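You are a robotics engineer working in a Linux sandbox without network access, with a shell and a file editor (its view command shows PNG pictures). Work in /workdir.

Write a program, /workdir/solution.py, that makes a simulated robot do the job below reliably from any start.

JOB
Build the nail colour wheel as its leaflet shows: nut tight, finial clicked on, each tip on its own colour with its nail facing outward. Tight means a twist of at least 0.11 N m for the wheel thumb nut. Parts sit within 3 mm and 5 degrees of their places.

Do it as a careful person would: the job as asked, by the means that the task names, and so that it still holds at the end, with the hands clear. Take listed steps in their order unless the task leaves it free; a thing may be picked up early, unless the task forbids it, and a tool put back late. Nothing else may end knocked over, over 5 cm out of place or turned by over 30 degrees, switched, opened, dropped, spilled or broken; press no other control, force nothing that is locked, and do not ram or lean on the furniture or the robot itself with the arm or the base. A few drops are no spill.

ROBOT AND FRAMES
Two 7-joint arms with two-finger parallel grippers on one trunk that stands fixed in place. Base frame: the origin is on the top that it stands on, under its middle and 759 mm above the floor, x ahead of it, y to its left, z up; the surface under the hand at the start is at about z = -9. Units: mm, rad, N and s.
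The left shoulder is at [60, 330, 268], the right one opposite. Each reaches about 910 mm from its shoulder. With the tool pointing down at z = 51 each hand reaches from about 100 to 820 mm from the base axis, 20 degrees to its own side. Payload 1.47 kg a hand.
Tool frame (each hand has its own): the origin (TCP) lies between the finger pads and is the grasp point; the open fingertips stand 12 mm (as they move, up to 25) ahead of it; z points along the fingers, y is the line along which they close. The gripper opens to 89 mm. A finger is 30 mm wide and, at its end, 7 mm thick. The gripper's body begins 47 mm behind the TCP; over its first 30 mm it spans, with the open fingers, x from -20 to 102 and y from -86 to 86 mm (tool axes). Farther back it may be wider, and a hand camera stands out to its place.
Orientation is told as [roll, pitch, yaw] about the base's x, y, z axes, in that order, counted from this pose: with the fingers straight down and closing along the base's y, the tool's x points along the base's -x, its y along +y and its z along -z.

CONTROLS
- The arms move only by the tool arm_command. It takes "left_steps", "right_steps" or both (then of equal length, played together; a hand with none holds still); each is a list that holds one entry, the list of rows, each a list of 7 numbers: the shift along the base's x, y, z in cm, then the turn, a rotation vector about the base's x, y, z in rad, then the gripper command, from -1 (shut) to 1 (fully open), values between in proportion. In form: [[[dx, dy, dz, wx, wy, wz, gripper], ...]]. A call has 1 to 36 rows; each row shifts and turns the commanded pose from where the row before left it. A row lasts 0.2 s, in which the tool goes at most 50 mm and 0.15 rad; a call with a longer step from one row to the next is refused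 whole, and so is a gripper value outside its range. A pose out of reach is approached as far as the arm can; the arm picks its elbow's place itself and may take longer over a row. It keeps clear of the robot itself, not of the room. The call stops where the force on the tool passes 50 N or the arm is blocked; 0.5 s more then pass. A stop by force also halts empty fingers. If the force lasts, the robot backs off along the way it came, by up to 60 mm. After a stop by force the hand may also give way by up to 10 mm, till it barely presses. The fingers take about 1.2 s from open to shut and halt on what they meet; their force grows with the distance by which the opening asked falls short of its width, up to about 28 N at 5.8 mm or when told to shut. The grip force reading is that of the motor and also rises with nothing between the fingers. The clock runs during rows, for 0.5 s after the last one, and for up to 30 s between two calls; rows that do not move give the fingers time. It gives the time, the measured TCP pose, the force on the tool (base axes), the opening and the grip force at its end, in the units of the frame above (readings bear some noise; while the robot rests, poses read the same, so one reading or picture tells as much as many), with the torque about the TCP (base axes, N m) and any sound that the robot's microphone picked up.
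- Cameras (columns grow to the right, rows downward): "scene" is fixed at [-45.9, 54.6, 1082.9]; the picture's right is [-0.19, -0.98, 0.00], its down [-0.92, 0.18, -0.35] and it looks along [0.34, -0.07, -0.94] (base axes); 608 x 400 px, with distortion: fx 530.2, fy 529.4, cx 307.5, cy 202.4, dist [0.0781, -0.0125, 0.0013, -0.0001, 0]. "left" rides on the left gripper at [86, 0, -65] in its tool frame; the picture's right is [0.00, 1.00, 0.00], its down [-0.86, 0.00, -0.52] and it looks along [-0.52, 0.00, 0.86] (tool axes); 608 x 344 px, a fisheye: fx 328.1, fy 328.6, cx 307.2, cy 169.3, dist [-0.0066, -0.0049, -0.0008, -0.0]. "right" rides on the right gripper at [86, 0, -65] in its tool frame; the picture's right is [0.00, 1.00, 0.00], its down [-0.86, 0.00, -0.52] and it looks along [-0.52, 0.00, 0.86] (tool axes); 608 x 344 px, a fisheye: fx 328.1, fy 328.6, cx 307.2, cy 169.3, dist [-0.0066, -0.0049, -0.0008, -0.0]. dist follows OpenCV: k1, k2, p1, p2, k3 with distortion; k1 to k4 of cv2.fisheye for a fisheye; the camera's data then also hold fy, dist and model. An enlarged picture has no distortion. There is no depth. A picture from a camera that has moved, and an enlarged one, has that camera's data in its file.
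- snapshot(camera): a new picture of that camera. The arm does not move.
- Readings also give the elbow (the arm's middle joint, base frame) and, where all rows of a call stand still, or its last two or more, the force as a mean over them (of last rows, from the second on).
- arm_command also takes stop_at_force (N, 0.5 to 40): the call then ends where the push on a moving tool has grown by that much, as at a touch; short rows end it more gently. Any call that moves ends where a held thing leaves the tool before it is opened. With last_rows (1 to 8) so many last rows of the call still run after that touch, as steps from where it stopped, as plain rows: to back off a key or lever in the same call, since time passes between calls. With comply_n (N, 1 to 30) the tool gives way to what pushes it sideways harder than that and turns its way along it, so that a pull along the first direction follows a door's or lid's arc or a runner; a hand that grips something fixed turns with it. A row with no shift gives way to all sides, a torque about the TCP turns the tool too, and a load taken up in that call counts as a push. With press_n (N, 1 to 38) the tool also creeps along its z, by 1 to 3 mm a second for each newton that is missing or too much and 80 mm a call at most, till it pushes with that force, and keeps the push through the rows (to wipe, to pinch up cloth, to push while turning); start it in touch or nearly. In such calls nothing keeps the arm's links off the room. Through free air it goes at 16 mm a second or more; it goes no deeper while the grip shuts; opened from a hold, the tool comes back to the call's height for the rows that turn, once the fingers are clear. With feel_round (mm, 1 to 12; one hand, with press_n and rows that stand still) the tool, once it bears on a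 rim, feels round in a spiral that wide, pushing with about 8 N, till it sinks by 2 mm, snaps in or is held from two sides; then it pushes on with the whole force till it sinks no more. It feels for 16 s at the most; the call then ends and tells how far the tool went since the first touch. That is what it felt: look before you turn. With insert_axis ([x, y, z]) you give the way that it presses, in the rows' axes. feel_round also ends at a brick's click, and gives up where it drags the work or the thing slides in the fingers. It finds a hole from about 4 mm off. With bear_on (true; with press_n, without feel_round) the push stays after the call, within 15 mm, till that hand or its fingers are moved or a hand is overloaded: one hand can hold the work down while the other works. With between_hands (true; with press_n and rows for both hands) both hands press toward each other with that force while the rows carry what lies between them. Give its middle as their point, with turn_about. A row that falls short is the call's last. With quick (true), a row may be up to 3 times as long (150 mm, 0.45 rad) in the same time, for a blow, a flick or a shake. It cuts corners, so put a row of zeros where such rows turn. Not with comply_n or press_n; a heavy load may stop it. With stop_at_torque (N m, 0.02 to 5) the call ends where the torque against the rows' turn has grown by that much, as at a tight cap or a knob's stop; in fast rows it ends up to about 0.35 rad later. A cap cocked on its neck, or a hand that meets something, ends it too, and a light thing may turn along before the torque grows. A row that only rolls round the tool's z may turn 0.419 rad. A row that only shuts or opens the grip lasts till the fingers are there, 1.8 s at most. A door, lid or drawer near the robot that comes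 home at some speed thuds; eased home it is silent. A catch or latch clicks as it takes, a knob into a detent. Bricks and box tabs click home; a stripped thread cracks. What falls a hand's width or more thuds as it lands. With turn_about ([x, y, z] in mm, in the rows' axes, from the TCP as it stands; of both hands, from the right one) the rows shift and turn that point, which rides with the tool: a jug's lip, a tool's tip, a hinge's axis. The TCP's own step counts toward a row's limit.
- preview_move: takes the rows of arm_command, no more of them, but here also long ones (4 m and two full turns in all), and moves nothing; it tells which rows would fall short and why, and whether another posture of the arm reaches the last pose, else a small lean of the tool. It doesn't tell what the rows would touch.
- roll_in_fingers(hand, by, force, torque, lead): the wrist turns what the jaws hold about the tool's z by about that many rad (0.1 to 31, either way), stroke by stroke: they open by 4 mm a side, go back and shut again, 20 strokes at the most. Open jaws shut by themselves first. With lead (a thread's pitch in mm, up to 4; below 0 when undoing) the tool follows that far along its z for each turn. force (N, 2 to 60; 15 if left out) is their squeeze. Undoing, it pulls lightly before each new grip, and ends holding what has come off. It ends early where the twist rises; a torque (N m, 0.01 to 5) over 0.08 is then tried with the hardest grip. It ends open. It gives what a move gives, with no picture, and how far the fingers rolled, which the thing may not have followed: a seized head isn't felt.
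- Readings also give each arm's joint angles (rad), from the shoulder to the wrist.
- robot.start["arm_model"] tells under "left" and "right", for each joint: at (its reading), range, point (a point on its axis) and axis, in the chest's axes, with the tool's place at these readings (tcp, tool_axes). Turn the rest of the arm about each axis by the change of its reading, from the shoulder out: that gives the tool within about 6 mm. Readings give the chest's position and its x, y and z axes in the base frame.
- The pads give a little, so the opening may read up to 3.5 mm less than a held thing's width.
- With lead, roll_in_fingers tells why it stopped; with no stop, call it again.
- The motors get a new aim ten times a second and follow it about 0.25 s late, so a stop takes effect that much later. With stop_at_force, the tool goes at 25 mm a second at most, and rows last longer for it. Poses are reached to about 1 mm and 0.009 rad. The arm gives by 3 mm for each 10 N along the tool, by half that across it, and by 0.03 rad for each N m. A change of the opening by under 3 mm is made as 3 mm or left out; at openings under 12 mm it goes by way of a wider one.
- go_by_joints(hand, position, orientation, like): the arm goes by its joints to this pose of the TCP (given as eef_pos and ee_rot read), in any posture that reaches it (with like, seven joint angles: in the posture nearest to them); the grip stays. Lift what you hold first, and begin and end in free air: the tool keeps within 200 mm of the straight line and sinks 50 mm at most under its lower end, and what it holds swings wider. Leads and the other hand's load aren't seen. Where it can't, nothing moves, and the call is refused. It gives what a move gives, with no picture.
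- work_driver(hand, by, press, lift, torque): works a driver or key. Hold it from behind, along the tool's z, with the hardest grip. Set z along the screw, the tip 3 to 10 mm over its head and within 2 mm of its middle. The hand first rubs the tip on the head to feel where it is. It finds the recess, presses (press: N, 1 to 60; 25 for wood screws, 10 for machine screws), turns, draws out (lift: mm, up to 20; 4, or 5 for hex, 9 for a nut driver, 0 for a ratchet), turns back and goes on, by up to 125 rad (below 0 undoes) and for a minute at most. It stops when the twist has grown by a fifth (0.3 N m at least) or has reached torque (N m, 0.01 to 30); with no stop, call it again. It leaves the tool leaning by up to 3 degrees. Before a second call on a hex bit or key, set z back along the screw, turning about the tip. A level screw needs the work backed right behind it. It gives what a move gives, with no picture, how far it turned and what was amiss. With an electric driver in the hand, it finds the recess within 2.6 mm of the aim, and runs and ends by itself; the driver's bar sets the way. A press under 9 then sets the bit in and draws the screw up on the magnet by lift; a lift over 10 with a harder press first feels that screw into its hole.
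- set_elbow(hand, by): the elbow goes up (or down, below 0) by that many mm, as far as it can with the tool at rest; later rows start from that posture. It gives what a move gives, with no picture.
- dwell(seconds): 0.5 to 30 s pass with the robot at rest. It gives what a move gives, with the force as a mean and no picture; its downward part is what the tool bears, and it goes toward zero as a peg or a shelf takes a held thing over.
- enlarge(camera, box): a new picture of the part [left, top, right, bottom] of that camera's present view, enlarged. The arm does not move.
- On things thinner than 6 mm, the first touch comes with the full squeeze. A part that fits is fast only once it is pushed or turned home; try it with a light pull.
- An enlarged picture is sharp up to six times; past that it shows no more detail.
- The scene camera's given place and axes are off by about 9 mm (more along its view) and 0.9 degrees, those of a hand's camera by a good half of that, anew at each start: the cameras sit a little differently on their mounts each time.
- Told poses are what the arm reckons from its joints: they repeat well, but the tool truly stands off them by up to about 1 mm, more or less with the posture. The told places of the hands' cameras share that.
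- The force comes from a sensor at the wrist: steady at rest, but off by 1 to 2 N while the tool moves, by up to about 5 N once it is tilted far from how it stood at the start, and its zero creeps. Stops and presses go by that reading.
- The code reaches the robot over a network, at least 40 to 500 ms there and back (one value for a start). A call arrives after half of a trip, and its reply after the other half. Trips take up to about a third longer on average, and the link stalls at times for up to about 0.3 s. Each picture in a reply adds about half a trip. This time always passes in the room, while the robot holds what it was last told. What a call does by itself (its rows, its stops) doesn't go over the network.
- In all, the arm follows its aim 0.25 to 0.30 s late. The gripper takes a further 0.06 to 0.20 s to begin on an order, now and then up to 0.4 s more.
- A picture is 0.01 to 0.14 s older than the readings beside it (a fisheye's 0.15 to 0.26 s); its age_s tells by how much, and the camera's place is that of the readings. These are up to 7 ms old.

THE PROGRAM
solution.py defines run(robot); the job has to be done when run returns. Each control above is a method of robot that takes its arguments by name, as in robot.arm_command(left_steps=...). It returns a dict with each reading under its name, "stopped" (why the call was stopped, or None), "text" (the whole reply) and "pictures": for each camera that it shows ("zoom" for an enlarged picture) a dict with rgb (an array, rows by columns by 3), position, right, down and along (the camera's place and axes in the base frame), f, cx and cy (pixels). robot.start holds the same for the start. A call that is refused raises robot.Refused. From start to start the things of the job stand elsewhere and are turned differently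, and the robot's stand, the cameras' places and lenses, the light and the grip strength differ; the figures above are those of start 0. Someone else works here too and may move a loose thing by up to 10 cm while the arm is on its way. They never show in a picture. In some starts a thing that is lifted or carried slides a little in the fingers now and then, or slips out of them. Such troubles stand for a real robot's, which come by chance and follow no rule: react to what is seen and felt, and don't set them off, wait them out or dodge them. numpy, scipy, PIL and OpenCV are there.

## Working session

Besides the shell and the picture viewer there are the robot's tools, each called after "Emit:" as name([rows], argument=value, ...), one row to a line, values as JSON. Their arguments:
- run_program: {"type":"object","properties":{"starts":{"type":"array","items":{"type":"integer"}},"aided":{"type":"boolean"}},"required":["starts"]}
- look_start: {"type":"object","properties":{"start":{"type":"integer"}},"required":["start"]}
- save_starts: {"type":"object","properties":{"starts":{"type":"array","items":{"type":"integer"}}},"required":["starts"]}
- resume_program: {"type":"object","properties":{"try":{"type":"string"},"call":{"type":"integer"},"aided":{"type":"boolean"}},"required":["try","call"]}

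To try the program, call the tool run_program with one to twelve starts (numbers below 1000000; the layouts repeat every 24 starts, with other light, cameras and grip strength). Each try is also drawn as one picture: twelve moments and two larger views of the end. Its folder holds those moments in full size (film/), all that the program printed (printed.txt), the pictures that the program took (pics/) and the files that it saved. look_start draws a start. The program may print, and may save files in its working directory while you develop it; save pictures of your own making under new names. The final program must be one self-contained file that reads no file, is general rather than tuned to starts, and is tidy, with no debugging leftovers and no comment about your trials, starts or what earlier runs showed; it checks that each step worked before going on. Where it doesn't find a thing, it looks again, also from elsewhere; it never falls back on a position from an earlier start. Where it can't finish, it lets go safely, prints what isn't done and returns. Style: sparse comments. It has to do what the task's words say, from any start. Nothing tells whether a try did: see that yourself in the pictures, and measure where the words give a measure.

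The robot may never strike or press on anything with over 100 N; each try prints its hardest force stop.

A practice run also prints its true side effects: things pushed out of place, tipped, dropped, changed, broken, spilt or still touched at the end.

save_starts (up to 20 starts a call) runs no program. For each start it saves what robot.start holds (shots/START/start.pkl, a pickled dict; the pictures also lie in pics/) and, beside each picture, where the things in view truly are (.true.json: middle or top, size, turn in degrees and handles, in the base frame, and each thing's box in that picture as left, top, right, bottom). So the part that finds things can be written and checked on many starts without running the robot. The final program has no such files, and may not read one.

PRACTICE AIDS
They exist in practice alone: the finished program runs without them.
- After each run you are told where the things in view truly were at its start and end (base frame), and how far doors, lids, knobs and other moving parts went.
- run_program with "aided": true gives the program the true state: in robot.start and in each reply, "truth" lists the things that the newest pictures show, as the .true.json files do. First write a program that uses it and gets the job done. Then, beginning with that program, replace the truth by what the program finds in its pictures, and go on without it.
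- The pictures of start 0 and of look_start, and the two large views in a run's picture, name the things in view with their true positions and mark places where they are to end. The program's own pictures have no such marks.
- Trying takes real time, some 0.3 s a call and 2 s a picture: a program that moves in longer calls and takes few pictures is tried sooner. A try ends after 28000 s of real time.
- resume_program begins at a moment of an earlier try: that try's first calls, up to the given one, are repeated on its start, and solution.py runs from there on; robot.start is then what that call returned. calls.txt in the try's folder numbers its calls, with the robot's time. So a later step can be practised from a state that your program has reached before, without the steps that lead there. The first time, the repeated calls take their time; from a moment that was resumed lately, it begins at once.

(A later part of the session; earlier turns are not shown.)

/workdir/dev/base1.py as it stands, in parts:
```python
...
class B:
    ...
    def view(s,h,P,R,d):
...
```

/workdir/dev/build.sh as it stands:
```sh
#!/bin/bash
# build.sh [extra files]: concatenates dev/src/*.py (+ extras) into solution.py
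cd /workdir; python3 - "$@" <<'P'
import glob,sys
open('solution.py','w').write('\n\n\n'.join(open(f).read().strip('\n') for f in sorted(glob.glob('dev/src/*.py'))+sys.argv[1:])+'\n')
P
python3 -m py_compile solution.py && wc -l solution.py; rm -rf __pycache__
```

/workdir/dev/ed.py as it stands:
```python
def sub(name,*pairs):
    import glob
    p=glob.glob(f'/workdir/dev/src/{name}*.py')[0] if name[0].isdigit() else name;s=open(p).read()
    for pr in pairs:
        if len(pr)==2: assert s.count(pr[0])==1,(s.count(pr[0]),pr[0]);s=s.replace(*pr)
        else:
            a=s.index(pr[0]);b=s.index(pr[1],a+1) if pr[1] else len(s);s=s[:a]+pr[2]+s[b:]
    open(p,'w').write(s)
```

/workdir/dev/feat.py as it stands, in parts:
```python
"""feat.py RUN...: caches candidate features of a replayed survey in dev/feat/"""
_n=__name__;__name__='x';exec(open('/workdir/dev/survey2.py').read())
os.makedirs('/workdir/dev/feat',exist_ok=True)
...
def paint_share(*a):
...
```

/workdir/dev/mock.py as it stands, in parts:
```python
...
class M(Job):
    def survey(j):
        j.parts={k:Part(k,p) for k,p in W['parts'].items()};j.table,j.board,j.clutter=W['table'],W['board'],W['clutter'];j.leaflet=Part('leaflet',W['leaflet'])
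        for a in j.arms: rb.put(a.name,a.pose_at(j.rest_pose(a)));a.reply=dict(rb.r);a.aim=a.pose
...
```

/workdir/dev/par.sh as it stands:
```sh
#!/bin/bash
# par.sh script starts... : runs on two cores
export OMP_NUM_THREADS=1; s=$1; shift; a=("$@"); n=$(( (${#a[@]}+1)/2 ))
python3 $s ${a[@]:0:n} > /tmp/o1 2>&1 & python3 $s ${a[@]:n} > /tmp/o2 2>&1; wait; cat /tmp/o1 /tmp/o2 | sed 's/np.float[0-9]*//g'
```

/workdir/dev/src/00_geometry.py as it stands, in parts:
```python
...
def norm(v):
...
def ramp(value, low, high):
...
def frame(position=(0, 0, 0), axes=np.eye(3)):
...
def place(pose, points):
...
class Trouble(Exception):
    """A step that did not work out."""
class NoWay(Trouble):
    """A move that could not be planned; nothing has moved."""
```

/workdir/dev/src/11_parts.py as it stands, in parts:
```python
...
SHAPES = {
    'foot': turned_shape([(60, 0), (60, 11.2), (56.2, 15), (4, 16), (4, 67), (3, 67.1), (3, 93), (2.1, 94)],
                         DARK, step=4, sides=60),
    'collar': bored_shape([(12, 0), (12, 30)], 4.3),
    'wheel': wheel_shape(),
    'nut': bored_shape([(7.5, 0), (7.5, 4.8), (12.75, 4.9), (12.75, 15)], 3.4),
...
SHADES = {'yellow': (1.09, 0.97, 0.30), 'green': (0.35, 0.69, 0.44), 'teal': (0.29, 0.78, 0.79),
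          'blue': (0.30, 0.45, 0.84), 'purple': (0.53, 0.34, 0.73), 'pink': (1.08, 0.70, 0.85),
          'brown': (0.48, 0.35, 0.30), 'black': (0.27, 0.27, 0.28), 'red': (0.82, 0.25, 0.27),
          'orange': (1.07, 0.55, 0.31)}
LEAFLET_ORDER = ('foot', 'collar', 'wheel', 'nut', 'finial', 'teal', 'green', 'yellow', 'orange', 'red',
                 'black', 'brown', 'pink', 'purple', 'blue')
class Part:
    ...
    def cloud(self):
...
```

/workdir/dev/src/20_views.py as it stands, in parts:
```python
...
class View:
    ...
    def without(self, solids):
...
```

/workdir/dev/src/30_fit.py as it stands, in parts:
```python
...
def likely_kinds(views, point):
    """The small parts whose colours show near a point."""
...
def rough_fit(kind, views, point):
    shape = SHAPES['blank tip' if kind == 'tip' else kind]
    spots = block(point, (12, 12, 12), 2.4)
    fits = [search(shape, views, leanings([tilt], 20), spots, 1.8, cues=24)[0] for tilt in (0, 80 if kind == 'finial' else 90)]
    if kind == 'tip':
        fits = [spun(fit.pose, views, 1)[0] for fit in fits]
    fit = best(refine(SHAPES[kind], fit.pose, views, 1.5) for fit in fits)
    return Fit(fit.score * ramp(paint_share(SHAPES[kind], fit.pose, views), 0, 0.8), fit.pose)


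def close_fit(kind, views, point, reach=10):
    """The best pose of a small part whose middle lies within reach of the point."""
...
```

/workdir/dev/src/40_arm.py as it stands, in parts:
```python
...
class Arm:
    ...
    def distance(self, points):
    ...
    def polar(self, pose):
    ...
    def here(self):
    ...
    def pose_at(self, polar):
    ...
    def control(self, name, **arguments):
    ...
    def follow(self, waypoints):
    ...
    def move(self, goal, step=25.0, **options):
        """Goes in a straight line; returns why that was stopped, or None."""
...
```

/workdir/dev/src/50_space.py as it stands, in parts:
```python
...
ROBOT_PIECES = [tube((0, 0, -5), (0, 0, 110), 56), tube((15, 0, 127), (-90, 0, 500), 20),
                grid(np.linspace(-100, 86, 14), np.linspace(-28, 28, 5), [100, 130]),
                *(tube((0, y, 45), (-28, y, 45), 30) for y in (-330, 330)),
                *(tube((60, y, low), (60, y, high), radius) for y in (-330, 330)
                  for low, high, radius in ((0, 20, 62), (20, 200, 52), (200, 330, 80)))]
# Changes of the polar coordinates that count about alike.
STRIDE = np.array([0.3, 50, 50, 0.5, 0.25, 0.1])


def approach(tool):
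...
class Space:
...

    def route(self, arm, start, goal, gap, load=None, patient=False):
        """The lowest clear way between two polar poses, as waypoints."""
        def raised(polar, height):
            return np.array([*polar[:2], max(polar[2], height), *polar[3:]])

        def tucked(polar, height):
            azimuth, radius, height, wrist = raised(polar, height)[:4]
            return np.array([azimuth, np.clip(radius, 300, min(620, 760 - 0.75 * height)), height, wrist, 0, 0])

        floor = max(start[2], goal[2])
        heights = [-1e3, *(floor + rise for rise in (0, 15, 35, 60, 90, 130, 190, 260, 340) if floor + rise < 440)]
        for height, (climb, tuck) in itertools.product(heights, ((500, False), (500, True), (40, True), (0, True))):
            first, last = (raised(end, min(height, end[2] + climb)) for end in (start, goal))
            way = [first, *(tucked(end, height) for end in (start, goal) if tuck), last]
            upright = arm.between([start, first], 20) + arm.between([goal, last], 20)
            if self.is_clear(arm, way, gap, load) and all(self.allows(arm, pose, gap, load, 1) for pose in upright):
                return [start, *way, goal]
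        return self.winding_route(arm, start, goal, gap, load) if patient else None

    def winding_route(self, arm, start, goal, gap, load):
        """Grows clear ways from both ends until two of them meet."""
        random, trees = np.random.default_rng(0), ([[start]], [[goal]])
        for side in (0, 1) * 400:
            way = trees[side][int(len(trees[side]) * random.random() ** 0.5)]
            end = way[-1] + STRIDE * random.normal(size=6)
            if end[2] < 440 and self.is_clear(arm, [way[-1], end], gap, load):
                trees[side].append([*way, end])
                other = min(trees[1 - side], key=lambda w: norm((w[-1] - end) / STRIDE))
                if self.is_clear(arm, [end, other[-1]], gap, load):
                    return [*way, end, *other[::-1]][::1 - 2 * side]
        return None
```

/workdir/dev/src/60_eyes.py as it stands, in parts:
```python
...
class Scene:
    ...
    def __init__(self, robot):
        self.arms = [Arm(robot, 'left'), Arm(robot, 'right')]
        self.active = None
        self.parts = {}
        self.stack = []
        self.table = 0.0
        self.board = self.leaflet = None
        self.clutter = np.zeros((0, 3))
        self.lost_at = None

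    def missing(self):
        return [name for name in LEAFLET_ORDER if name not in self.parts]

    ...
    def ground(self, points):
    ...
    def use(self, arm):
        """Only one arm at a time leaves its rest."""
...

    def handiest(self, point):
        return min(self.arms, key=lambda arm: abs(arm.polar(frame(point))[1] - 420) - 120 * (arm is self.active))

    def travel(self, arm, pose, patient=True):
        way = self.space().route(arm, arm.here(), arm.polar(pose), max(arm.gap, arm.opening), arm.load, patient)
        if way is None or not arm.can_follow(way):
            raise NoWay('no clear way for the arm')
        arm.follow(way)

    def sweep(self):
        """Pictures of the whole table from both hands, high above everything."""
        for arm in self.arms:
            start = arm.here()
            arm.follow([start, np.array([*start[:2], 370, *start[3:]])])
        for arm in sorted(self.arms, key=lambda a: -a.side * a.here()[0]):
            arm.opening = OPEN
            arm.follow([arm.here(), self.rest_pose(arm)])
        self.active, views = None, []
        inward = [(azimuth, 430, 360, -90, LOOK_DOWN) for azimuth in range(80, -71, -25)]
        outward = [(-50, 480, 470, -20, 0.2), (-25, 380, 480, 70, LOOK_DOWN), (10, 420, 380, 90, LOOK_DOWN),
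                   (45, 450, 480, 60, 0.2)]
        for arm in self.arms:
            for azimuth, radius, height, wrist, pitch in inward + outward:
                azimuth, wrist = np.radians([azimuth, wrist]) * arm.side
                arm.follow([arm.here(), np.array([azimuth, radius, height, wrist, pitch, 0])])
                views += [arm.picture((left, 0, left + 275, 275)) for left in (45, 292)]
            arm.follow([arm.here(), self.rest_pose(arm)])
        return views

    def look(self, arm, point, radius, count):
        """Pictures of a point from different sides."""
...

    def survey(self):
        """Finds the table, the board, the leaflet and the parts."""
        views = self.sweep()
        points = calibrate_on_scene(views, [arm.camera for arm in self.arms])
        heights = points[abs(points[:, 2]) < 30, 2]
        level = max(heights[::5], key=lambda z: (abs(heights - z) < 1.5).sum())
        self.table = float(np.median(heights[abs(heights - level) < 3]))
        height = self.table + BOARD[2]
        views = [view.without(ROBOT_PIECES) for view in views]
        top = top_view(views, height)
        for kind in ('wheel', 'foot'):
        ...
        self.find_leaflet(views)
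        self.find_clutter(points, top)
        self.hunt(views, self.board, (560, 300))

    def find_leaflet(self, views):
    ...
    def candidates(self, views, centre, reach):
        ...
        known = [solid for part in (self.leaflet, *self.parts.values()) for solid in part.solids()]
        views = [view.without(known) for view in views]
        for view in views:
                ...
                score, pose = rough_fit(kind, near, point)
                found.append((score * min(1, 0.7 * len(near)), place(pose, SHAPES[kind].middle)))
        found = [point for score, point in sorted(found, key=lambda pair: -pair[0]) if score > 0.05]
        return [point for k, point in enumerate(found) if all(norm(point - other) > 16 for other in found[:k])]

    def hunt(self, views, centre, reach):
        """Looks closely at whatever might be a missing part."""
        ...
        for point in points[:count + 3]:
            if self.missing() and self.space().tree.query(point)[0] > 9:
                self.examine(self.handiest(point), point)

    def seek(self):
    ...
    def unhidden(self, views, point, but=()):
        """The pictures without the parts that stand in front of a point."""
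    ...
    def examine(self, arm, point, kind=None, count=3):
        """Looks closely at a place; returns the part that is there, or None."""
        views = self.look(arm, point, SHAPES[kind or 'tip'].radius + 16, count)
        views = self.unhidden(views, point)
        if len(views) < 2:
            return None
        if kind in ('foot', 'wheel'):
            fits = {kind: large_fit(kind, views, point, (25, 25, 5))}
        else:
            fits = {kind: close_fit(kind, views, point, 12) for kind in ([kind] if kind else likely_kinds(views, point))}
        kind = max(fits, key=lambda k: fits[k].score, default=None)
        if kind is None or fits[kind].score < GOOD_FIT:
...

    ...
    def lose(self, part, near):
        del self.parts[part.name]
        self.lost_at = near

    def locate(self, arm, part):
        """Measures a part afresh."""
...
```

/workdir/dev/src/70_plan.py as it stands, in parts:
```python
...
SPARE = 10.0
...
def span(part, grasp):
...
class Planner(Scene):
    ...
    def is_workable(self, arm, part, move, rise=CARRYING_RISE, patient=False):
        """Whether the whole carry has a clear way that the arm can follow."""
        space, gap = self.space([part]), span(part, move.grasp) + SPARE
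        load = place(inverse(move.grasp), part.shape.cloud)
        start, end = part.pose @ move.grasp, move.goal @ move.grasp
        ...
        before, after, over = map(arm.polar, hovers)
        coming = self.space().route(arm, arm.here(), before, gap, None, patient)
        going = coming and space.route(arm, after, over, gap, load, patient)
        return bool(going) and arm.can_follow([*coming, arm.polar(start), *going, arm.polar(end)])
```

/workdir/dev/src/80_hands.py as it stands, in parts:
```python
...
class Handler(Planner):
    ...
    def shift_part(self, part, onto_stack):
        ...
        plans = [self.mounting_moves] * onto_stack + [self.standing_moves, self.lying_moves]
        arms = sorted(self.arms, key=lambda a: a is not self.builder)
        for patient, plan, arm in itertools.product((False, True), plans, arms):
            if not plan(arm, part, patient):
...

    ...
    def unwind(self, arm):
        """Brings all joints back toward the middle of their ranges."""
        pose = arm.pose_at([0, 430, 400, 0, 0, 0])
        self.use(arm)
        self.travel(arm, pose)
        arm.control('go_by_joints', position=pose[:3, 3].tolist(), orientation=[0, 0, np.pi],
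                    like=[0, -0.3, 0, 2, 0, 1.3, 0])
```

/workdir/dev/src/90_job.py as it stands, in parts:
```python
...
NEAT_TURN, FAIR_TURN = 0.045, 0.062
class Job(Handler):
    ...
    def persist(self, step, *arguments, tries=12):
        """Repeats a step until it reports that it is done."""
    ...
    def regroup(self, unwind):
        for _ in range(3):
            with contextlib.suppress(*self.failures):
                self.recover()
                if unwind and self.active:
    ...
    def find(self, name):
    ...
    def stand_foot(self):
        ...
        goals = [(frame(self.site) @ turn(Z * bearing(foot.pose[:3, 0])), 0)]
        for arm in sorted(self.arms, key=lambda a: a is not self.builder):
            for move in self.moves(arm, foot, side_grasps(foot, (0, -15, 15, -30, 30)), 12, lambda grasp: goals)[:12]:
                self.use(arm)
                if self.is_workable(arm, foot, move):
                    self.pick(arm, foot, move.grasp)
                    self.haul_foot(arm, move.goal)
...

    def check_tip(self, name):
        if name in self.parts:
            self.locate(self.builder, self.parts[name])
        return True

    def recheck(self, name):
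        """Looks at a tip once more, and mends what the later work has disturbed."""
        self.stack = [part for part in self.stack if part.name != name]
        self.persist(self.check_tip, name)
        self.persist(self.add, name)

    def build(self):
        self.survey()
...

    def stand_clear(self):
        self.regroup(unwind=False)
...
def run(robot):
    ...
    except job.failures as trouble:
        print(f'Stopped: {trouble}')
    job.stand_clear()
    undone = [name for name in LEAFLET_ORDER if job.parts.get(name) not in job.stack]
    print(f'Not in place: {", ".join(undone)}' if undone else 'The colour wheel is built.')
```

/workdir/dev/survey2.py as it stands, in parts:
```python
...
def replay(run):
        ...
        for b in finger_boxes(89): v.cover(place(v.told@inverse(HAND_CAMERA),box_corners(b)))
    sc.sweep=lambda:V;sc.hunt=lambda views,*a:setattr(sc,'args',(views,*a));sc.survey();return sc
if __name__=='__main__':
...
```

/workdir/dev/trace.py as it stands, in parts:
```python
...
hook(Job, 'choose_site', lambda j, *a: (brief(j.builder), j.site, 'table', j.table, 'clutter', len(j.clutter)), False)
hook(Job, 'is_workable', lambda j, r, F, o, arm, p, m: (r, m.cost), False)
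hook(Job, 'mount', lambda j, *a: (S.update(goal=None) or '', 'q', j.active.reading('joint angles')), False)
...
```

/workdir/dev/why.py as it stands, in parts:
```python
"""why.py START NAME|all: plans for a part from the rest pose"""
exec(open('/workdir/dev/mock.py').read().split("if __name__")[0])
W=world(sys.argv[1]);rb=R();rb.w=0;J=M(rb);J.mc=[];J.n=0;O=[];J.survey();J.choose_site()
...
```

```bash
cd /workdir
PYTHONPATH=dev python3 - <<'E'
from ed import sub
sub('30',("ramp(paint_share(SHAPES[kind], fit.pose, views), 0, 0.8)","ramp(paint_share(SHAPES[kind], fit.pose, views), 0, 0.25)"))
sub('50',('''    def route(self, arm, start, goal, gap, load=None, patient=False):
        """The lowest clear way between two polar poses, as waypoints."""''','''    def routes(self, arm, start, goal, gap, load, patience):
        """Clear ways between two polar poses, as waypoints: the lowest first, then so many winding ones."""'''),
('''                return [start, *way, goal]
        return self.winding_route(arm, start, goal, gap, load) if patient else None
''','''                yield [start, *way, goal]
        for _ in range(patience):
            way = self.winding_route(arm, start, goal, gap, load)
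            if way is None:
                return
            yield way
'''),
("random, trees = np.random.default_rng(0), ([[start]], [[goal]])","trees = [[start]], [[goal]]"),
("random.random()","RANDOM.random()"),("random.normal(size=6)","RANDOM.normal(size=6)"),
("STRIDE = np.array([0.3, 50, 50, 0.5, 0.25, 0.1])\n","STRIDE = np.array([0.3, 50, 50, 0.5, 0.25, 0.1])\nRANDOM = np.random.default_rng(0)\n"))
sub('60',
("        self.lost_at = None\n\n    def missing","        self.lost_at = None\n        self.empty_places = []\n\n    def missing"),
("abs(arm.polar(frame(point))[1] - 420) - 120 * (arm is self.active))","max(arm.distance(point), 300) - 120 * (arm is self.active))"),
("    def handiest(self","""    def arms_from(self, first):
        return sorted(self.arms, key=lambda arm: arm is not first)

    def handiest(self"""),
("        way = self.space().route(","    def sweep","""        gap = max(arm.gap, arm.opening)
        ways = self.space().routes(arm, arm.here(), arm.polar(pose), gap, arm.load, 12 * patient)
        way = next(filter(arm.can_follow, itertools.islice(ways, None if patient else 1)), None)
        if way is None:
            raise NoWay('no clear way for the arm')
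        arm.follow(way)

"""),
("""                found.append((score * min(1, 0.7 * len(near)), place(pose, SHAPES[kind].middle)))
""","""                cloud, middle = place(pose, SHAPES[kind].cloud), place(pose, SHAPES[kind].middle)
                afloat = ramp(abs((cloud[:, 2] - self.ground(cloud)).min()), 4, 12)
                in_vain = sum(norm(middle - other) < 12 for other in self.empty_places)
                found.append((score * min(1, 0.7 * len(near)) * (1 - 0.4 * afloat) * 0.4 ** in_vain, middle))
"""),
("if score > 0.05]","if score > 0.13]"),
("""            if self.missing() and self.space().tree.query(point)[0] > 9:
                self.examine(self.handiest(point), point)
""","""            is_open = self.missing() and self.space().tree.query(point)[0] > 9
            if is_open and not self.examine(self.handiest(point), point):
                self.empty_places.append(point)
"""),
("        self.hunt(views, self.board, (560, 300))\n","        for _ in range(3):\n            self.hunt(views, self.board, (560, 300))\n"),
("""        views = self.look(arm, point, SHAPES[kind or 'tip'].radius + 16, count)
        views = self.unhidden(views, point)
        if len(views) < 2:
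            return None
""","""        looks = (self.look(a, point, SHAPES[kind or 'tip'].radius + 16, count) for a in self.arms_from(arm))
        views = self.unhidden(next((views for views in looks if len(views) > 1), []), point)
        if not views:
            return None
"""))
sub('70',("""        coming = self.space().route(arm, arm.here(), before, gap, None, patient)
        going = coming and space.route(arm, after, over, gap, load, patient)
""","""        coming = next(self.space().routes(arm, arm.here(), before, gap, None, patient), None)
        going = coming and next(space.routes(arm, after, over, gap, load, patient), None)
"""),
("""        space, gap = self.space([part]), span(part, move.grasp) + SPARE
        load""","""        self.use(arm)
        space, gap = self.space([part]), span(part, move.grasp) + SPARE
        load"""))
sub('80',("""        arms = sorted(self.arms, key=lambda a: a is not self.builder)
        for patient, plan, arm in itertools.product((False, True), plans, arms):""","""        for patient, plan, arm in itertools.product((False, True), plans, self.arms_from(self.builder)):"""),
("""        pose = arm.pose_at([0, 430, 400, 0, 0, 0])
        self.use(arm)
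        self.travel(arm, pose)
        arm.control(""","""        pose = arm.pose_at([0, 430, 400, 0, 0, 0])
        self.travel(arm, pose)
        arm.control("""))
sub('90',("for arm in sorted(self.arms, key=lambda a: a is not self.builder):","for arm in self.arms_from(self.builder):"),
("                self.use(arm)\n                if self.is_workable","                if self.is_workable"),
("    def build(self):","    def stand_clear","""    def attempt(self, step, *arguments):
        \"\"\"Runs a step that has no result until it gets through.\"\"\"
        self.persist(lambda: step(*arguments) is None, tries=3)

    def build(self):
        self.attempt(self.survey)
        if self.leaflet is None:
            raise Trouble('the table could not be surveyed')
        self.attempt(self.seek)
        if all(self.persist(self.add, name) or name in SHADES for name in LEAFLET_ORDER):
            self.allowed_turn = FAIR_TURN
            self.attempt(self.measure_stack, self.builder)
            for name in SHADES:
                self.recheck(name)

"""),
("    def check_tip(self","    def recheck",""),
("        self.persist(self.check_tip, name)\n","        if name in self.parts:\n            self.attempt(self.locate, self.builder, self.parts[name])\n"),
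("""        print(f'Stopped: {trouble}')
    job.stand_clear()
""","""        print(f'Stopped: {trouble}')
    finally:
        job.stand_clear()
"""))
sub('60',("        del self.parts[part.name]\n","        self.parts.pop(part.name, None)\n"))
sub('dev/trace.py',("lambda j, r, F, o, arm, p, m: (r, m.cost)","lambda j, r, F, o, arm, p, m, *a: (r, m.cost)"))
E
grep -n "def attempt" -B12 -A22 dev/src/90_job.py
```

```text
139-                heard = 'snap' in arm.reply['text'] or 'click' in arm.reply['text']
140-        self.withdraw(arm)
141-        if self.height_over_seat(arm, finial) > (2.5 if heard else 1.0):
142-            raise Trouble('the finial has not clicked on')
143-
144-    def recheck(self, name):
145-        """Looks at a tip once more, and mends what the later work has disturbed."""
146-        self.stack = [part for part in self.stack if part.name != name]
147-        if name in self.parts:
148-            self.attempt(self.locate, self.builder, self.parts[name])
149-        self.persist(self.add, name)
150-
151:    def attempt(self, step, *arguments):
152-        """Runs a step that has no result until it gets through."""
153-        self.persist(lambda: step(*arguments) is None, tries=3)
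154-
155-    def build(self):
156-        self.attempt(self.survey)
157-        if self.leaflet is None:
158-            raise Trouble('the table could not be surveyed')
159-        self.attempt(self.seek)
160-        if all(self.persist(self.add, name) or name in SHADES for name in LEAFLET_ORDER):
161-            self.allowed_turn = FAIR_TURN
162-            self.attempt(self.measure_stack, self.builder)
163-            for name in SHADES:
164-                self.recheck(name)
165-
166-    def stand_clear(self):
167-        self.regroup(unwind=False)
168-        with contextlib.suppress(*self.failures):
169-            self.use(None)
170-
171-
172-def run(robot):
173-    job = Job(robot)
```

```bash
cd /workdir && PYTHONPATH=dev python3 - <<'E'
from ed import sub
sub('90',("""        if name in self.parts:
            self.attempt(self.locate, self.builder, self.parts[name])
""","""        self.attempt(lambda: self.locate(self.builder, self.find(name)))
"""),
("""        self.attempt(self.survey)
        if self.leaflet is None:
            raise Trouble('the table could not be surveyed')
        self.attempt(self.seek)
""","""        self.take_stock()
"""),
("    def build(self):","""    def take_stock(self):
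        views = self.sweep()
        self.survey(views)
        for _ in range(3):
            self.attempt(self.hunt, views, self.board, (560, 300))
        self.attempt(self.seek)

    def build(self):"""))
sub('60',("""    def survey(self):
        \"\"\"Finds the table, the board, the leaflet and the parts.\"\"\"
        views = self.sweep()
""","""    def survey(self, views):
        \"\"\"Finds the table, the board, the leaflet, the foot and the wheel.\"\"\"
"""),
("        for _ in range(3):\n            self.hunt(views, self.board, (560, 300))\n",""),
("        views = [view.without(known) for view in views]","        views = [view.without(known + ROBOT_PIECES) for view in views]"),
("""            fits = {kind: close_fit(kind, views, point, 12) for kind in ([kind] if kind else likely_kinds(views, point))}
""","""            kinds = [kind] if kind else likely_kinds(views, point)
            fits = {kind: close_fit(kind, views, point, 12) for kind in kinds if self.parts.get(kind) not in self.stack}
"""))
sub('dev/mock.py',("    def survey(j):","    def take_stock(j):"))
sub('dev/survey2.py',("sc.sweep=lambda:V;sc.hunt=lambda views,*a:setattr(sc,'args',(views,*a));sc.survey();return sc","sc.survey(V);sc.args=(V,sc.board,(560,300));return sc"))
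E
sed -n '/def cover/,/def shows/p' dev/src/20_views.py
```

```text
    def cover(self, corners):
        """Leaves out what the hull of these points hides."""
        hull = cv2.convexHull(self.project(corners).astype(np.int32))
        cv2.fillConvexPoly(self.open, hull, 0)

    def without(self, solids):
        other = copy.copy(self)
        other.open = self.open.copy()
        for corners in solids:
            other.cover(corners + unit(corners - corners.mean(0)))
        return other

    def shows(self, points):
```

```bash
cd /workdir && time dev/par.sh dev/mock.py 101 34 24 29 30 47 | cut -c1-420; dev/build.sh dev/trace.py
```

```text
101 15/15 n23 77s/1480 mc3
34 14/14 n19 35s/1027 mc3 fin77(r375 l26 b4.8 c4E)>79/l11 [the yellow is not to be seen]
24 15/15 n19 26s/958 mc4 tip91(r740 l16 b4.5 c30)>90/l15
29 15/15 n22 46s/1235 mc4 fin79*(r310 l11 b7.0 c30)>79/l11
30 15/15 n20 37s/980 mc4 tip90(r176 l30 b6.2 c16)>90/l30
47 15/15 n17 27s/896 mc4 fin180*(r489 l60 b4.7 c6)>79/l41/drop3
2115 solution.py
real	2m18.020s
user	4m1.952s
sys	0m4.598s
```

Emit:
run_program(starts=[72,73,77,78,80,82,95,101], aided=true)

```text
start 72: the program ran to its end; ended at 2176 s after 1387 calls; force stops 0; side effects: none; picture: runs/024_start72/film.png
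truly, at the start (base frame, mm): wheel foot middle [279.0, 94.0, 48.0], turned -97.0 degrees; wheel collar middle [142.0, 116.0, 5.0], turned -82.0 degrees; shade wheel middle [241.0, 372.0, 12.0], turned 88.0 degrees; shade tip middle [398.0, -222.0, 26.0], turned -42.0 degrees; shade tip middle [276.0, -363.0, 18.0], turned -4.0 degrees; shade tip middle [139.0, -6.0, 2.0], turned -89.0 degrees; shade tip middle [356.0, -230.0, 26.0], turned 48.0 degrees; shade tip middle [299.0, -185.0, 26.0], turned 34.0 degrees; shade tip middle [469.0, -259.0, 2.0], turned 104.0 degrees; shade tip middle [102.0, -208.0, 18.0], turned -78.0 degrees; shade tip middle [356.0, -272.0, 26.0], turned -85.0 degrees; shade tip middle [166.0, -225.0, 18.0], turned 108.0 degrees; shade tip middle [230.0, -49.0, 26.0], turned 88.0 degrees; wheel thumb nut middle [224.0, 241.0, 9.0], turned -124.0 degrees; wheel finial middle [321.0, 254.0, 13.0], turned 103.0 degrees; colour wheel leaflet middle [512.0, 140.0, 126.0], turned -87.0 degrees
truly, at the end (base frame, mm): wheel foot middle [280.0, 95.0, 48.0], turned -97.0 degrees; shade wheel middle [280.0, 95.0, 58.0], turned 102.0 degrees; shade tip middle [343.0, 108.0, 77.0], turned 103.0 degrees; shade tip middle [323.0, 142.0, 77.0], turned 137.0 degrees; shade tip middle [287.0, 159.0, 77.0], turned 175.0 degrees; shade tip middle [249.0, 150.0, 77.0], turned -148.0 degrees; shade tip middle [222.0, 121.0, 77.0], turned -116.0 degrees; shade tip middle [218.0, 82.0, 77.0], turned -78.0 degrees; shade tip middle [237.0, 48.0, 77.0], turned -42.0 degrees; shade tip middle [274.0, 32.0, 77.0], turned -5.0 degrees; shade tip middle [312.0, 40.0, 77.0], turned 29.0 degrees; shade tip middle [339.0, 69.0, 77.0], turned 67.0 degrees;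 wheel thumb nut middle [280.0, 95.0, 77.0], turned -50.0 degrees; wheel finial middle [280.0, 95.0, 101.0], turned 85.0 degrees
The colour wheel is built.

start 73: the program ran to its end; ended at 1984 s after 1152 calls; force stops 0; side effects: none; picture: runs/024_start73/film.png
truly, at the start (base frame, mm): wheel foot middle [514.0, 343.0, 51.0], turned -105.0 degrees; wheel collar middle [362.0, 122.0, 19.0], turned -40.0 degrees; shade wheel middle [261.0, 71.0, 15.0], turned 42.0 degrees; shade tip middle [609.0, 427.0, 28.0], turned 18.0 degrees; shade tip middle [766.0, 449.0, 28.0], turned -112.0 degrees; shade tip middle [606.0, 519.0, 28.0], turned 180.0 degrees; shade tip middle [552.0, 198.0, 20.0], turned 85.0 degrees; shade tip middle [658.0, 245.0, 4.0], turned 46.0 degrees; shade tip middle [720.0, 554.0, 28.0], turned -146.0 degrees; shade tip middle [777.0, 336.0, 20.0], turned 136.0 degrees; shade tip middle [457.0, 237.0, 28.0], turned 157.0 degrees; shade tip middle [763.0, 358.0, 4.0], turned 73.0 degrees; shade tip middle [595.0, 251.0, 28.0], turned -35.0 degrees; wheel thumb nut middle [516.0, 169.0, 7.0], turned -119.0 degrees; wheel finial middle [336.0, 241.0, 16.0], turned 59.0 degrees; colour wheel leaflet middle [403.0, 521.0, 128.0], turned 42.0 degrees
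truly, at the end (base frame, mm): wheel foot middle [514.0, 342.0, 51.0], turned -106.0 degrees; wheel collar middle [514.0, 342.0, 35.0], turned 32.0 degrees; shade wheel middle [514.0, 343.0, 61.0], turned 172.0 degrees; shade tip middle [523.0, 406.0, 79.0], turned 174.0 degrees; shade tip middle [484.0, 399.0, 79.0], turned -152.0 degrees; shade tip middle [457.0, 371.0, 79.0], turned -114.0 degrees; shade tip middle [451.0, 332.0, 79.0], turned -80.0 degrees; shade tip middle [470.0, 297.0, 79.0], turned -45.0 degrees; shade tip middle [505.0, 280.0, 79.0], turned -8.0 degrees; shade tip middle [544.0, 287.0, 79.0], turned 28.0 degrees; shade tip middle [572.0, 315.0, 79.0], turned 64.0 degrees; shade tip middle [577.0, 354.0, 79.0], turned 100.0 degrees; shade tip middle [559.0, 389.0, 79.0], turned 136.0 degrees; wheel thumb nut middle [514.0, 342.0, 80.0], turned -156.0 degrees; wheel finial middle [514.0, 342.0, 104.0], turned -49.0 degrees; nail drill bit middle [166.0, 875.0, 23.0], turned to -0.0 degrees (shut 0.0, open 360.0)
truly, parts that move: nail drill bit turns from 0 (shut) to 360 (open) degrees: -0 at the start, -0 to -0 on the way, -0 at the end
The colour wheel is built.

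start 77: the program ran to its end; ended at 3579 s after 2139 calls; force stops 0; side effects: none; picture: runs/024_start77/film.png
truly, at the start (base frame, mm): wheel foot middle [334.0, 289.0, 50.0], turned 146.0 degrees; wheel collar middle [446.0, 440.0, 18.0], turned -8.0 degrees; shade wheel middle [529.0, 564.0, 14.0], turned 81.0 degrees; shade tip middle [231.0, 72.0, 28.0], turned 34.0 degrees; shade tip middle [210.0, 305.0, 28.0], turned -173.0 degrees; shade tip middle [147.0, 215.0, 28.0], turned -156.0 degrees; shade tip middle [292.0, 407.0, 28.0], turned 122.0 degrees; shade tip middle [80.0, 44.0, 28.0], turned -137.0 degrees; shade tip middle [123.0, 49.0, 28.0], turned -146.0 degrees; shade tip middle [-67.0, 277.0, 20.0], turned 82.0 degrees; shade tip middle [221.0, 221.0, 28.0], turned -87.0 degrees; wheel thumb nut middle [366.0, 419.0, 11.0], turned -116.0 degrees; wheel finial middle [441.0, 348.0, 15.0], turned 6.0 degrees; colour wheel leaflet middle [487.0, 139.0, 128.0], turned -137.0 degrees; wheel board middle [337.0, 317.0, -1.0], turned -134.0 degrees; gel polish bottle middle [398.0, -367.0, 166.0], turned 139.0 degrees
truly, at the end (base frame, mm): wheel foot middle [277.0, 196.0, 50.0], turned 149.0 degrees; wheel collar middle [277.0, 197.0, 34.0], turned -73.0 degrees; shade wheel middle [277.0, 196.0, 60.0], turned -27.0 degrees; shade tip middle [248.0, 139.0, 79.0], turned -26.0 degrees; shade tip middle [287.0, 133.0, 79.0], turned 8.0 degrees; shade tip middle [322.0, 150.0, 79.0], turned 45.0 degrees; shade tip middle [340.0, 185.0, 79.0], turned 81.0 degrees; shade tip middle [334.0, 224.0, 79.0], turned 115.0 degrees; shade tip middle [306.0, 253.0, 79.0], turned 153.0 degrees; shade tip middle [267.0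, 259.0, 79.0], turned -170.0 degrees; shade tip middle [232.0, 241.0, 79.0], turned -136.0 degrees; shade tip middle [214.0, 206.0, 79.0], turned -99.0 degrees; shade tip middle [221.0, 167.0, 79.0], turned -64.0 degrees; wheel thumb nut middle [277.0, 196.0, 79.0], turned -84.0 degrees; wheel finial middle [277.0, 196.0, 104.0], turned 62.0 degrees
Trying again: the arm fell short of its pose
Trying again: row 1 steps farther than a row can; nothing moved
Trying again: no clear way for the arm
Trying again: the arm fell short of its pose
Trying again: stopped in row 31 (right hand): the arm was blocked; the commanded pose is now the measured one
The colour wheel is built.

start 78: the program ran to its end; ended at 2267 s after 1490 calls; force stops 0; side effects: none; picture: runs/024_start78/film.png
truly, at the start (base frame, mm): wheel foot middle [594.0, 315.0, 54.0], turned -149.0 degrees; wheel collar middle [506.0, 390.0, 22.0], turned -2.0 degrees; shade wheel middle [768.0, 501.0, 18.0], turned 35.0 degrees; shade tip middle [481.0, 270.0, 31.0], turned 63.0 degrees; shade tip middle [207.0, 133.0, 23.0], turned -94.0 degrees; shade tip middle [419.0, 308.0, 31.0], turned 67.0 degrees; shade tip middle [376.0, 179.0, 31.0], turned -39.0 degrees; shade tip middle [604.0, 432.0, 31.0], turned 19.0 degrees; shade tip middle [323.0, 143.0, 31.0], turned 35.0 degrees; shade tip middle [232.0, 292.0, 7.0], turned 31.0 degrees; shade tip middle [454.0, 319.0, 31.0], turned -72.0 degrees; shade tip middle [185.0, 309.0, 23.0], turned -21.0 degrees; shade tip middle [554.0, 416.0, 31.0], turned 163.0 degrees; wheel thumb nut middle [622.0, 489.0, 11.0], turned -150.0 degrees; wheel finial middle [747.0, 339.0, 18.0], turned -161.0 degrees; colour wheel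 leaflet middle [658.0, 122.0, 131.0], turned -148.0 degrees
truly, at the end (base frame, mm): wheel foot middle [595.0, 315.0, 54.0], turned -149.0 degrees; wheel collar middle [595.0, 315.0, 38.0], turned -15.0 degrees; shade wheel middle [595.0, 315.0, 64.0], turned 19.0 degrees; shade tip middle [616.0, 255.0, 82.0], turned 20.0 degrees; shade tip middle [648.0, 279.0, 82.0], turned 56.0 degrees; shade tip middle [659.0, 317.0, 82.0], turned 91.0 degrees; shade tip middle [646.0, 354.0, 82.0], turned 128.0 degrees; shade tip middle [614.0, 376.0, 82.0], turned 163.0 degrees; shade tip middle [574.0, 375.0, 82.0], turned -160.0 degrees; shade tip middle [543.0, 352.0, 82.0], turned -125.0 degrees; shade tip middle [531.0, 314.0, 82.0], turned -89.0 degrees; shade tip middle [544.0, 277.0, 82.0], turned -53.0 degrees; shade tip middle [577.0, 254.0, 82.0], turned -17.0 degrees; wheel thumb nut middle [595.0, 315.0, 83.0], turned 19.0 degrees; wheel finial middle [594.0, 315.0, 108.0], turned -88.0 degrees
Trying again: stopped in row 12 (left hand): the held thing left the tool; the commanded pose is now the measured one
Trying again: stopped in row 5 (left hand): the held thing left the tool; the commanded pose is now the measured one
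Trying again: the tip has moved
Trying again: the tip is no longer in its place
Trying again: stopped in row 11 (left hand): the held thing left the tool; the commanded pose is now the measured one
The colour wheel is built.

start 80: the program ran to its end; ended at 1852 s after 1171 calls; force stops 0; side effects: none; picture: runs/024_start80/film.png
truly, at the start (base frame, mm): wheel foot middle [401.0, -256.0, 47.0], turned -42.0 degrees; wheel collar middle [333.0, -328.0, 15.0], turned -125.0 degrees; shade wheel middle [156.0, -142.0, 11.0], turned -45.0 degrees; shade tip middle [394.0, -461.0, 1.0], turned -54.0 degrees; shade tip middle [710.0, -617.0, 17.0], turned 29.0 degrees; shade tip middle [585.0, -411.0, 25.0], turned 23.0 degrees; shade tip middle [245.0, -344.0, 1.0], turned -40.0 degrees; shade tip middle [495.0, -407.0, 25.0], turned 169.0 degrees; shade tip middle [474.0, -475.0, 25.0], turned -86.0 degrees; shade tip middle [564.0, -473.0, 25.0], turned 168.0 degrees; shade tip middle [374.0, -344.0, 25.0], turned -157.0 degrees; shade tip middle [517.0, -566.0, 1.0], turned -29.0 degrees; shade tip middle [334.0, -418.0, 1.0], turned -35.0 degrees; wheel thumb nut middle [281.0, -214.0, 8.0], turned -153.0 degrees; wheel finial middle [359.0, -47.0, 4.0], turned -107.0 degrees; colour wheel leaflet middle [634.0, -180.0, 125.0], turned -40.0 degrees
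truly, at the end (base frame, mm): wheel foot middle [401.0, -256.0, 47.0], turned -42.0 degrees; wheel collar middle [401.0, -256.0, 31.0], turned -98.0 degrees; shade wheel middle [401.0, -256.0, 57.0], turned -165.0 degrees; shade tip middle [384.0, -194.0, 76.0], turned -164.0 degrees; shade tip middle [351.0, -216.0, 76.0], turned -129.0 degrees; shade tip middle [337.0, -252.0, 76.0], turned -93.0 degrees; shade tip middle [347.0, -290.0, 76.0], turned -57.0 degrees; shade tip middle [378.0, -315.0, 76.0], turned -22.0 degrees; shade tip middle [418.0, -317.0, 76.0], turned 16.0 degrees; shade tip middle [450.0, -295.0, 76.0], turned 52.0 degrees; shade tip middle [464.0, -259.0, 76.0], turned 87.0 degrees; shade tip middle [454.0, -221.0, 76.0], turned 124.0 degrees; shade tip middle [423.0, -196.0, 76.0], turned 159.0 degrees; wheel thumb nut middle [401.0, -256.0, 76.0], turned 79.0 degrees; wheel finial middle [401.0, -256.0, 101.0], turned -85.0 degrees
The colour wheel is built.

start 82: the program ran to its end; ended at 2325 s after 1334 calls; force stops 0; side effects: none; picture: runs/024_start82/film.png
truly, at the start (base frame, mm): wheel foot middle [306.0, 361.0, 53.0], turned 50.0 degrees; wheel collar middle [431.0, 387.0, 21.0], turned -66.0 degrees; shade wheel middle [556.0, 565.0, 17.0], turned 16.0 degrees; shade tip middle [196.0, -24.0, 31.0], turned -167.0 degrees; shade tip middle [53.0, 213.0, 23.0], turned 45.0 degrees; shade tip middle [229.0, 288.0, 31.0], turned 138.0 degrees; shade tip middle [183.0, 64.0, 31.0], turned 88.0 degrees; shade tip middle [128.0, 47.0, 31.0], turned 164.0 degrees; shade tip middle [219.0, 15.0, 31.0], turned -98.0 degrees; shade tip middle [142.0, 153.0, 31.0], turned -161.0 degrees; shade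 tip middle [187.0, 235.0, 31.0], turned -68.0 degrees; shade tip middle [228.0, 144.0, 31.0], turned 116.0 degrees; wheel thumb nut middle [337.0, 235.0, 14.0], turned 14.0 degrees; wheel finial middle [376.0, 128.0, 10.0], turned -100.0 degrees; colour wheel leaflet middle [564.0, 168.0, 131.0], turned -130.0 degrees; wheel board middle [374.0, 314.0, 2.0], turned -131.0 degrees
truly, at the end (base frame, mm): wheel foot middle [385.0, 372.0, 53.0], turned 50.0 degrees; wheel collar middle [385.0, 372.0, 37.0], turned -131.0 degrees; shade wheel middle [385.0, 372.0, 63.0], turned -115.0 degrees; shade tip middle [327.0, 398.0, 82.0], turned -115.0 degrees; shade tip middle [322.0, 359.0, 82.0], turned -79.0 degrees; shade tip middle [341.0, 325.0, 82.0], turned -42.0 degrees; shade tip middle [377.0, 308.0, 82.0], turned -6.0 degrees; shade tip middle [416.0, 316.0, 82.0], turned 29.0 degrees; shade tip middle [443.0, 345.0, 82.0], turned 65.0 degrees; shade tip middle [447.0, 384.0, 82.0], turned 101.0 degrees; shade tip middle [428.0, 418.0, 82.0], turned 138.0 degrees; shade tip middle [392.0, 435.0, 82.0], turned 174.0 degrees; shade tip middle [353.0, 427.0, 82.0], turned -149.0 degrees; wheel thumb nut middle [385.0, 372.0, 82.0], turned 14.0 degrees; wheel finial middle [385.0, 372.0, 106.0], turned 113.0 degrees
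The colour wheel is built.

start 95: the program ran to its end; ended at 2492 s after 1288 calls; force stops 0; side effects: none; picture: runs/024_start95/film.png
truly, at the start (base frame, mm): wheel foot middle [402.0, -229.0, 46.0], turned -14.0 degrees; wheel collar middle [290.0, -284.0, 14.0], turned 137.0 degrees; shade wheel middle [180.0, -177.0, 10.0], turned 121.0 degrees; shade tip middle [683.0, -349.0, 23.0], turned -21.0 degrees; shade tip middle [562.0, -680.0, 15.0], turned 20.0 degrees; shade tip middle [779.0, -421.0, 23.0], turned -114.0 degrees; shade tip middle [742.0, -497.0, 23.0], turned -67.0 degrees; shade tip middle [595.0, -405.0, 23.0], turned -11.0 degrees; shade tip middle [572.0, -371.0, 23.0], turned 97.0 degrees; shade tip middle [553.0, -549.0, 15.0], turned 21.0 degrees; shade tip middle [566.0, -495.0, 23.0], turned 33.0 degrees; shade tip middle [779.0, -573.0, 15.0], turned 146.0 degrees; shade tip middle [505.0, -371.0, 23.0], turned -45.0 degrees; wheel thumb nut middle [432.0, -374.0, 6.0], turned 138.0 degrees; wheel finial middle [362.0, -54.0, 7.0], turned 63.0 degrees; colour wheel leaflet middle [585.0, -90.0, 123.0], turned -37.0 degrees
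truly, at the end (base frame, mm): wheel foot middle [403.0, -229.0, 46.0], turned -14.0 degrees; wheel collar middle [403.0, -229.0, 30.0], turned 129.0 degrees; shade wheel middle [403.0, -229.0, 56.0], turned 58.0 degrees; shade tip middle [457.0, -263.0, 74.0], turned 57.0 degrees; shade tip middle [467.0, -225.0, 74.0], turned 93.0 degrees; shade tip middle [452.0, -188.0, 74.0], turned 131.0 degrees; shade tip middle [419.0, -167.0, 74.0], turned 165.0 degrees; shade tip middle [380.0, -169.0, 74.0], turned -158.0 degrees; shade tip middle [349.0, -195.0, 74.0], turned -121.0 degrees; shade tip middle [339.0, -233.0, 74.0], turned -86.0 degrees; shade tip middle [354.0, -270.0, 74.0], turned -51.0 degrees; shade tip middle [388.0, -291.0, 74.0], turned -16.0 degrees; shade tip middle [427.0, -288.0, 74.0], turned 22.0 degrees; wheel thumb nut middle [403.0, -229.0, 75.0], turned -77.0 degrees; wheel finial middle [403.0, -229.0, 99.0], turned -98.0 degrees
Trying again: stopped in row 12 (right hand): the held thing left the tool; the commanded pose is now the measured one
Trying again: stopped in row 17 (right hand): the held thing left the tool; the commanded pose is now the measured one
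The colour wheel is built.

start 101: the program ran to its end; ended at 8357 s after 5216 calls; force stops 3, the hardest at 76 N; side effects: gel tipped; gel tipped; gel broken; gel was pushed out of place; gel was pushed out of place; gel was dropped, not set down; picture: runs/024_start101/film.png
truly, at the start (base frame, mm): wheel foot middle [334.0, 289.0, 55.0], turned 146.0 degrees; wheel collar middle [446.0, 440.0, 23.0], turned -8.0 degrees; shade wheel middle [529.0, 564.0, 19.0], turned 81.0 degrees; shade tip middle [231.0, 72.0, 32.0], turned 34.0 degrees; shade tip middle [210.0, 305.0, 32.0], turned -173.0 degrees; shade tip middle [147.0, 215.0, 32.0], turned -156.0 degrees; shade tip middle [292.0, 407.0, 32.0], turned 122.0 degrees; shade tip middle [80.0, 44.0, 32.0], turned -137.0 degrees; shade tip middle [123.0, 49.0, 32.0], turned -146.0 degrees; shade tip middle [-67.0, 277.0, 24.0], turned 82.0 degrees; shade tip middle [221.0, 221.0, 32.0], turned -87.0 degrees; wheel thumb nut middle [366.0, 419.0, 15.0], turned -116.0 degrees; wheel finial middle [441.0, 348.0, 19.0], turned 6.0 degrees; colour wheel leaflet middle [487.0, 139.0, 132.0], turned -137.0 degrees; wheel board middle [337.0, 317.0, 4.0], turned -134.0 degrees; gel polish bottle middle [398.0, -367.0, 171.0], turned 139.0 degrees
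truly, at the end (base frame, mm): wheel foot middle [277.0, 196.0, 55.0], turned 149.0 degrees; wheel collar middle [277.0, 196.0, 39.0], turned -99.0 degrees; shade wheel middle [277.0, 195.0, 65.0], turned -48.0 degrees; shade tip middle [230.0, 152.0, 83.0], turned -48.0 degrees; shade tip middle [303.0, 137.0, 83.0], turned 25.0 degrees; shade tip middle [332.0, 163.0, 83.0], turned 62.0 degrees; shade tip middle [340.0, 201.0, 83.0], turned 95.0 degrees; shade tip middle [324.0, 238.0, 83.0], turned 132.0 degrees; shade tip middle [290.0, 257.0, 83.0], turned 169.0 degrees; shade tip middle [251.0, 253.0, 83.0], turned -156.0 degrees; shade tip middle [222.0, 227.0, 83.0], turned -119.0 degrees; shade tip middle [214.0, 188.0, 83.0], turned -83.0 degrees; wheel thumb nut middle [277.0, 196.0, 84.0], turned -100.0 degrees; wheel finial middle [277.0, 196.0, 108.0], turned -71.0 degrees
Trying again: the arm fell short of its pose
Trying again: no clear way for the arm
Trying again: the orange is not to be seen
Trying again: the orange is not to be seen
Trying again: the arm fell short of its pose
Trying again: the arm fell short of its pose
Trying again: the orange is not to be seen
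Trying again: the orange is not to be seen
Trying again: the orange is not to be seen
Trying again: no clear way for the arm
Trying again: stopped in row 17 (right hand): the force on the tool passed its limit at 76 N (the readings are from after the stop); the commanded pose is now the measured one
Trying again: the orange is not to be seen
Trying again: the orange is not to be seen
Trying again: the arm fell short of its pose
Trying again: stopped in row 12 (right hand): the held thing left the tool; the commanded pose is now the measured one
Trying again: stopped in row 16 (right hand): the force on the tool passed its limit at 62 N (the readings are from after the stop); the commanded pose is now the measured one
Trying again: the orange is not to be seen
Trying again: the orange is not to be seen
Trying again: the orange is not to be seen
Trying again: the orange is not to be seen
Trying again: the orange is not to be seen
Trying again: the orange is not to be seen
Trying again: stopped in row 17 (right hand): the force on the tool passed its limit at 71 N (the readings are from after the stop); the commanded pose is now the measured one
Trying again: the orange is not to be seen
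Trying again: the arm fell short of its pose
Trying again: the arm fell short of its pose
Trying again: the orange is not to be seen
Trying again: the orange is not to be seen
Trying again: the orange is not to be seen
Trying again: the orange is not to be seen
Trying again: the orange is not to be seen
Not in place: orange
```

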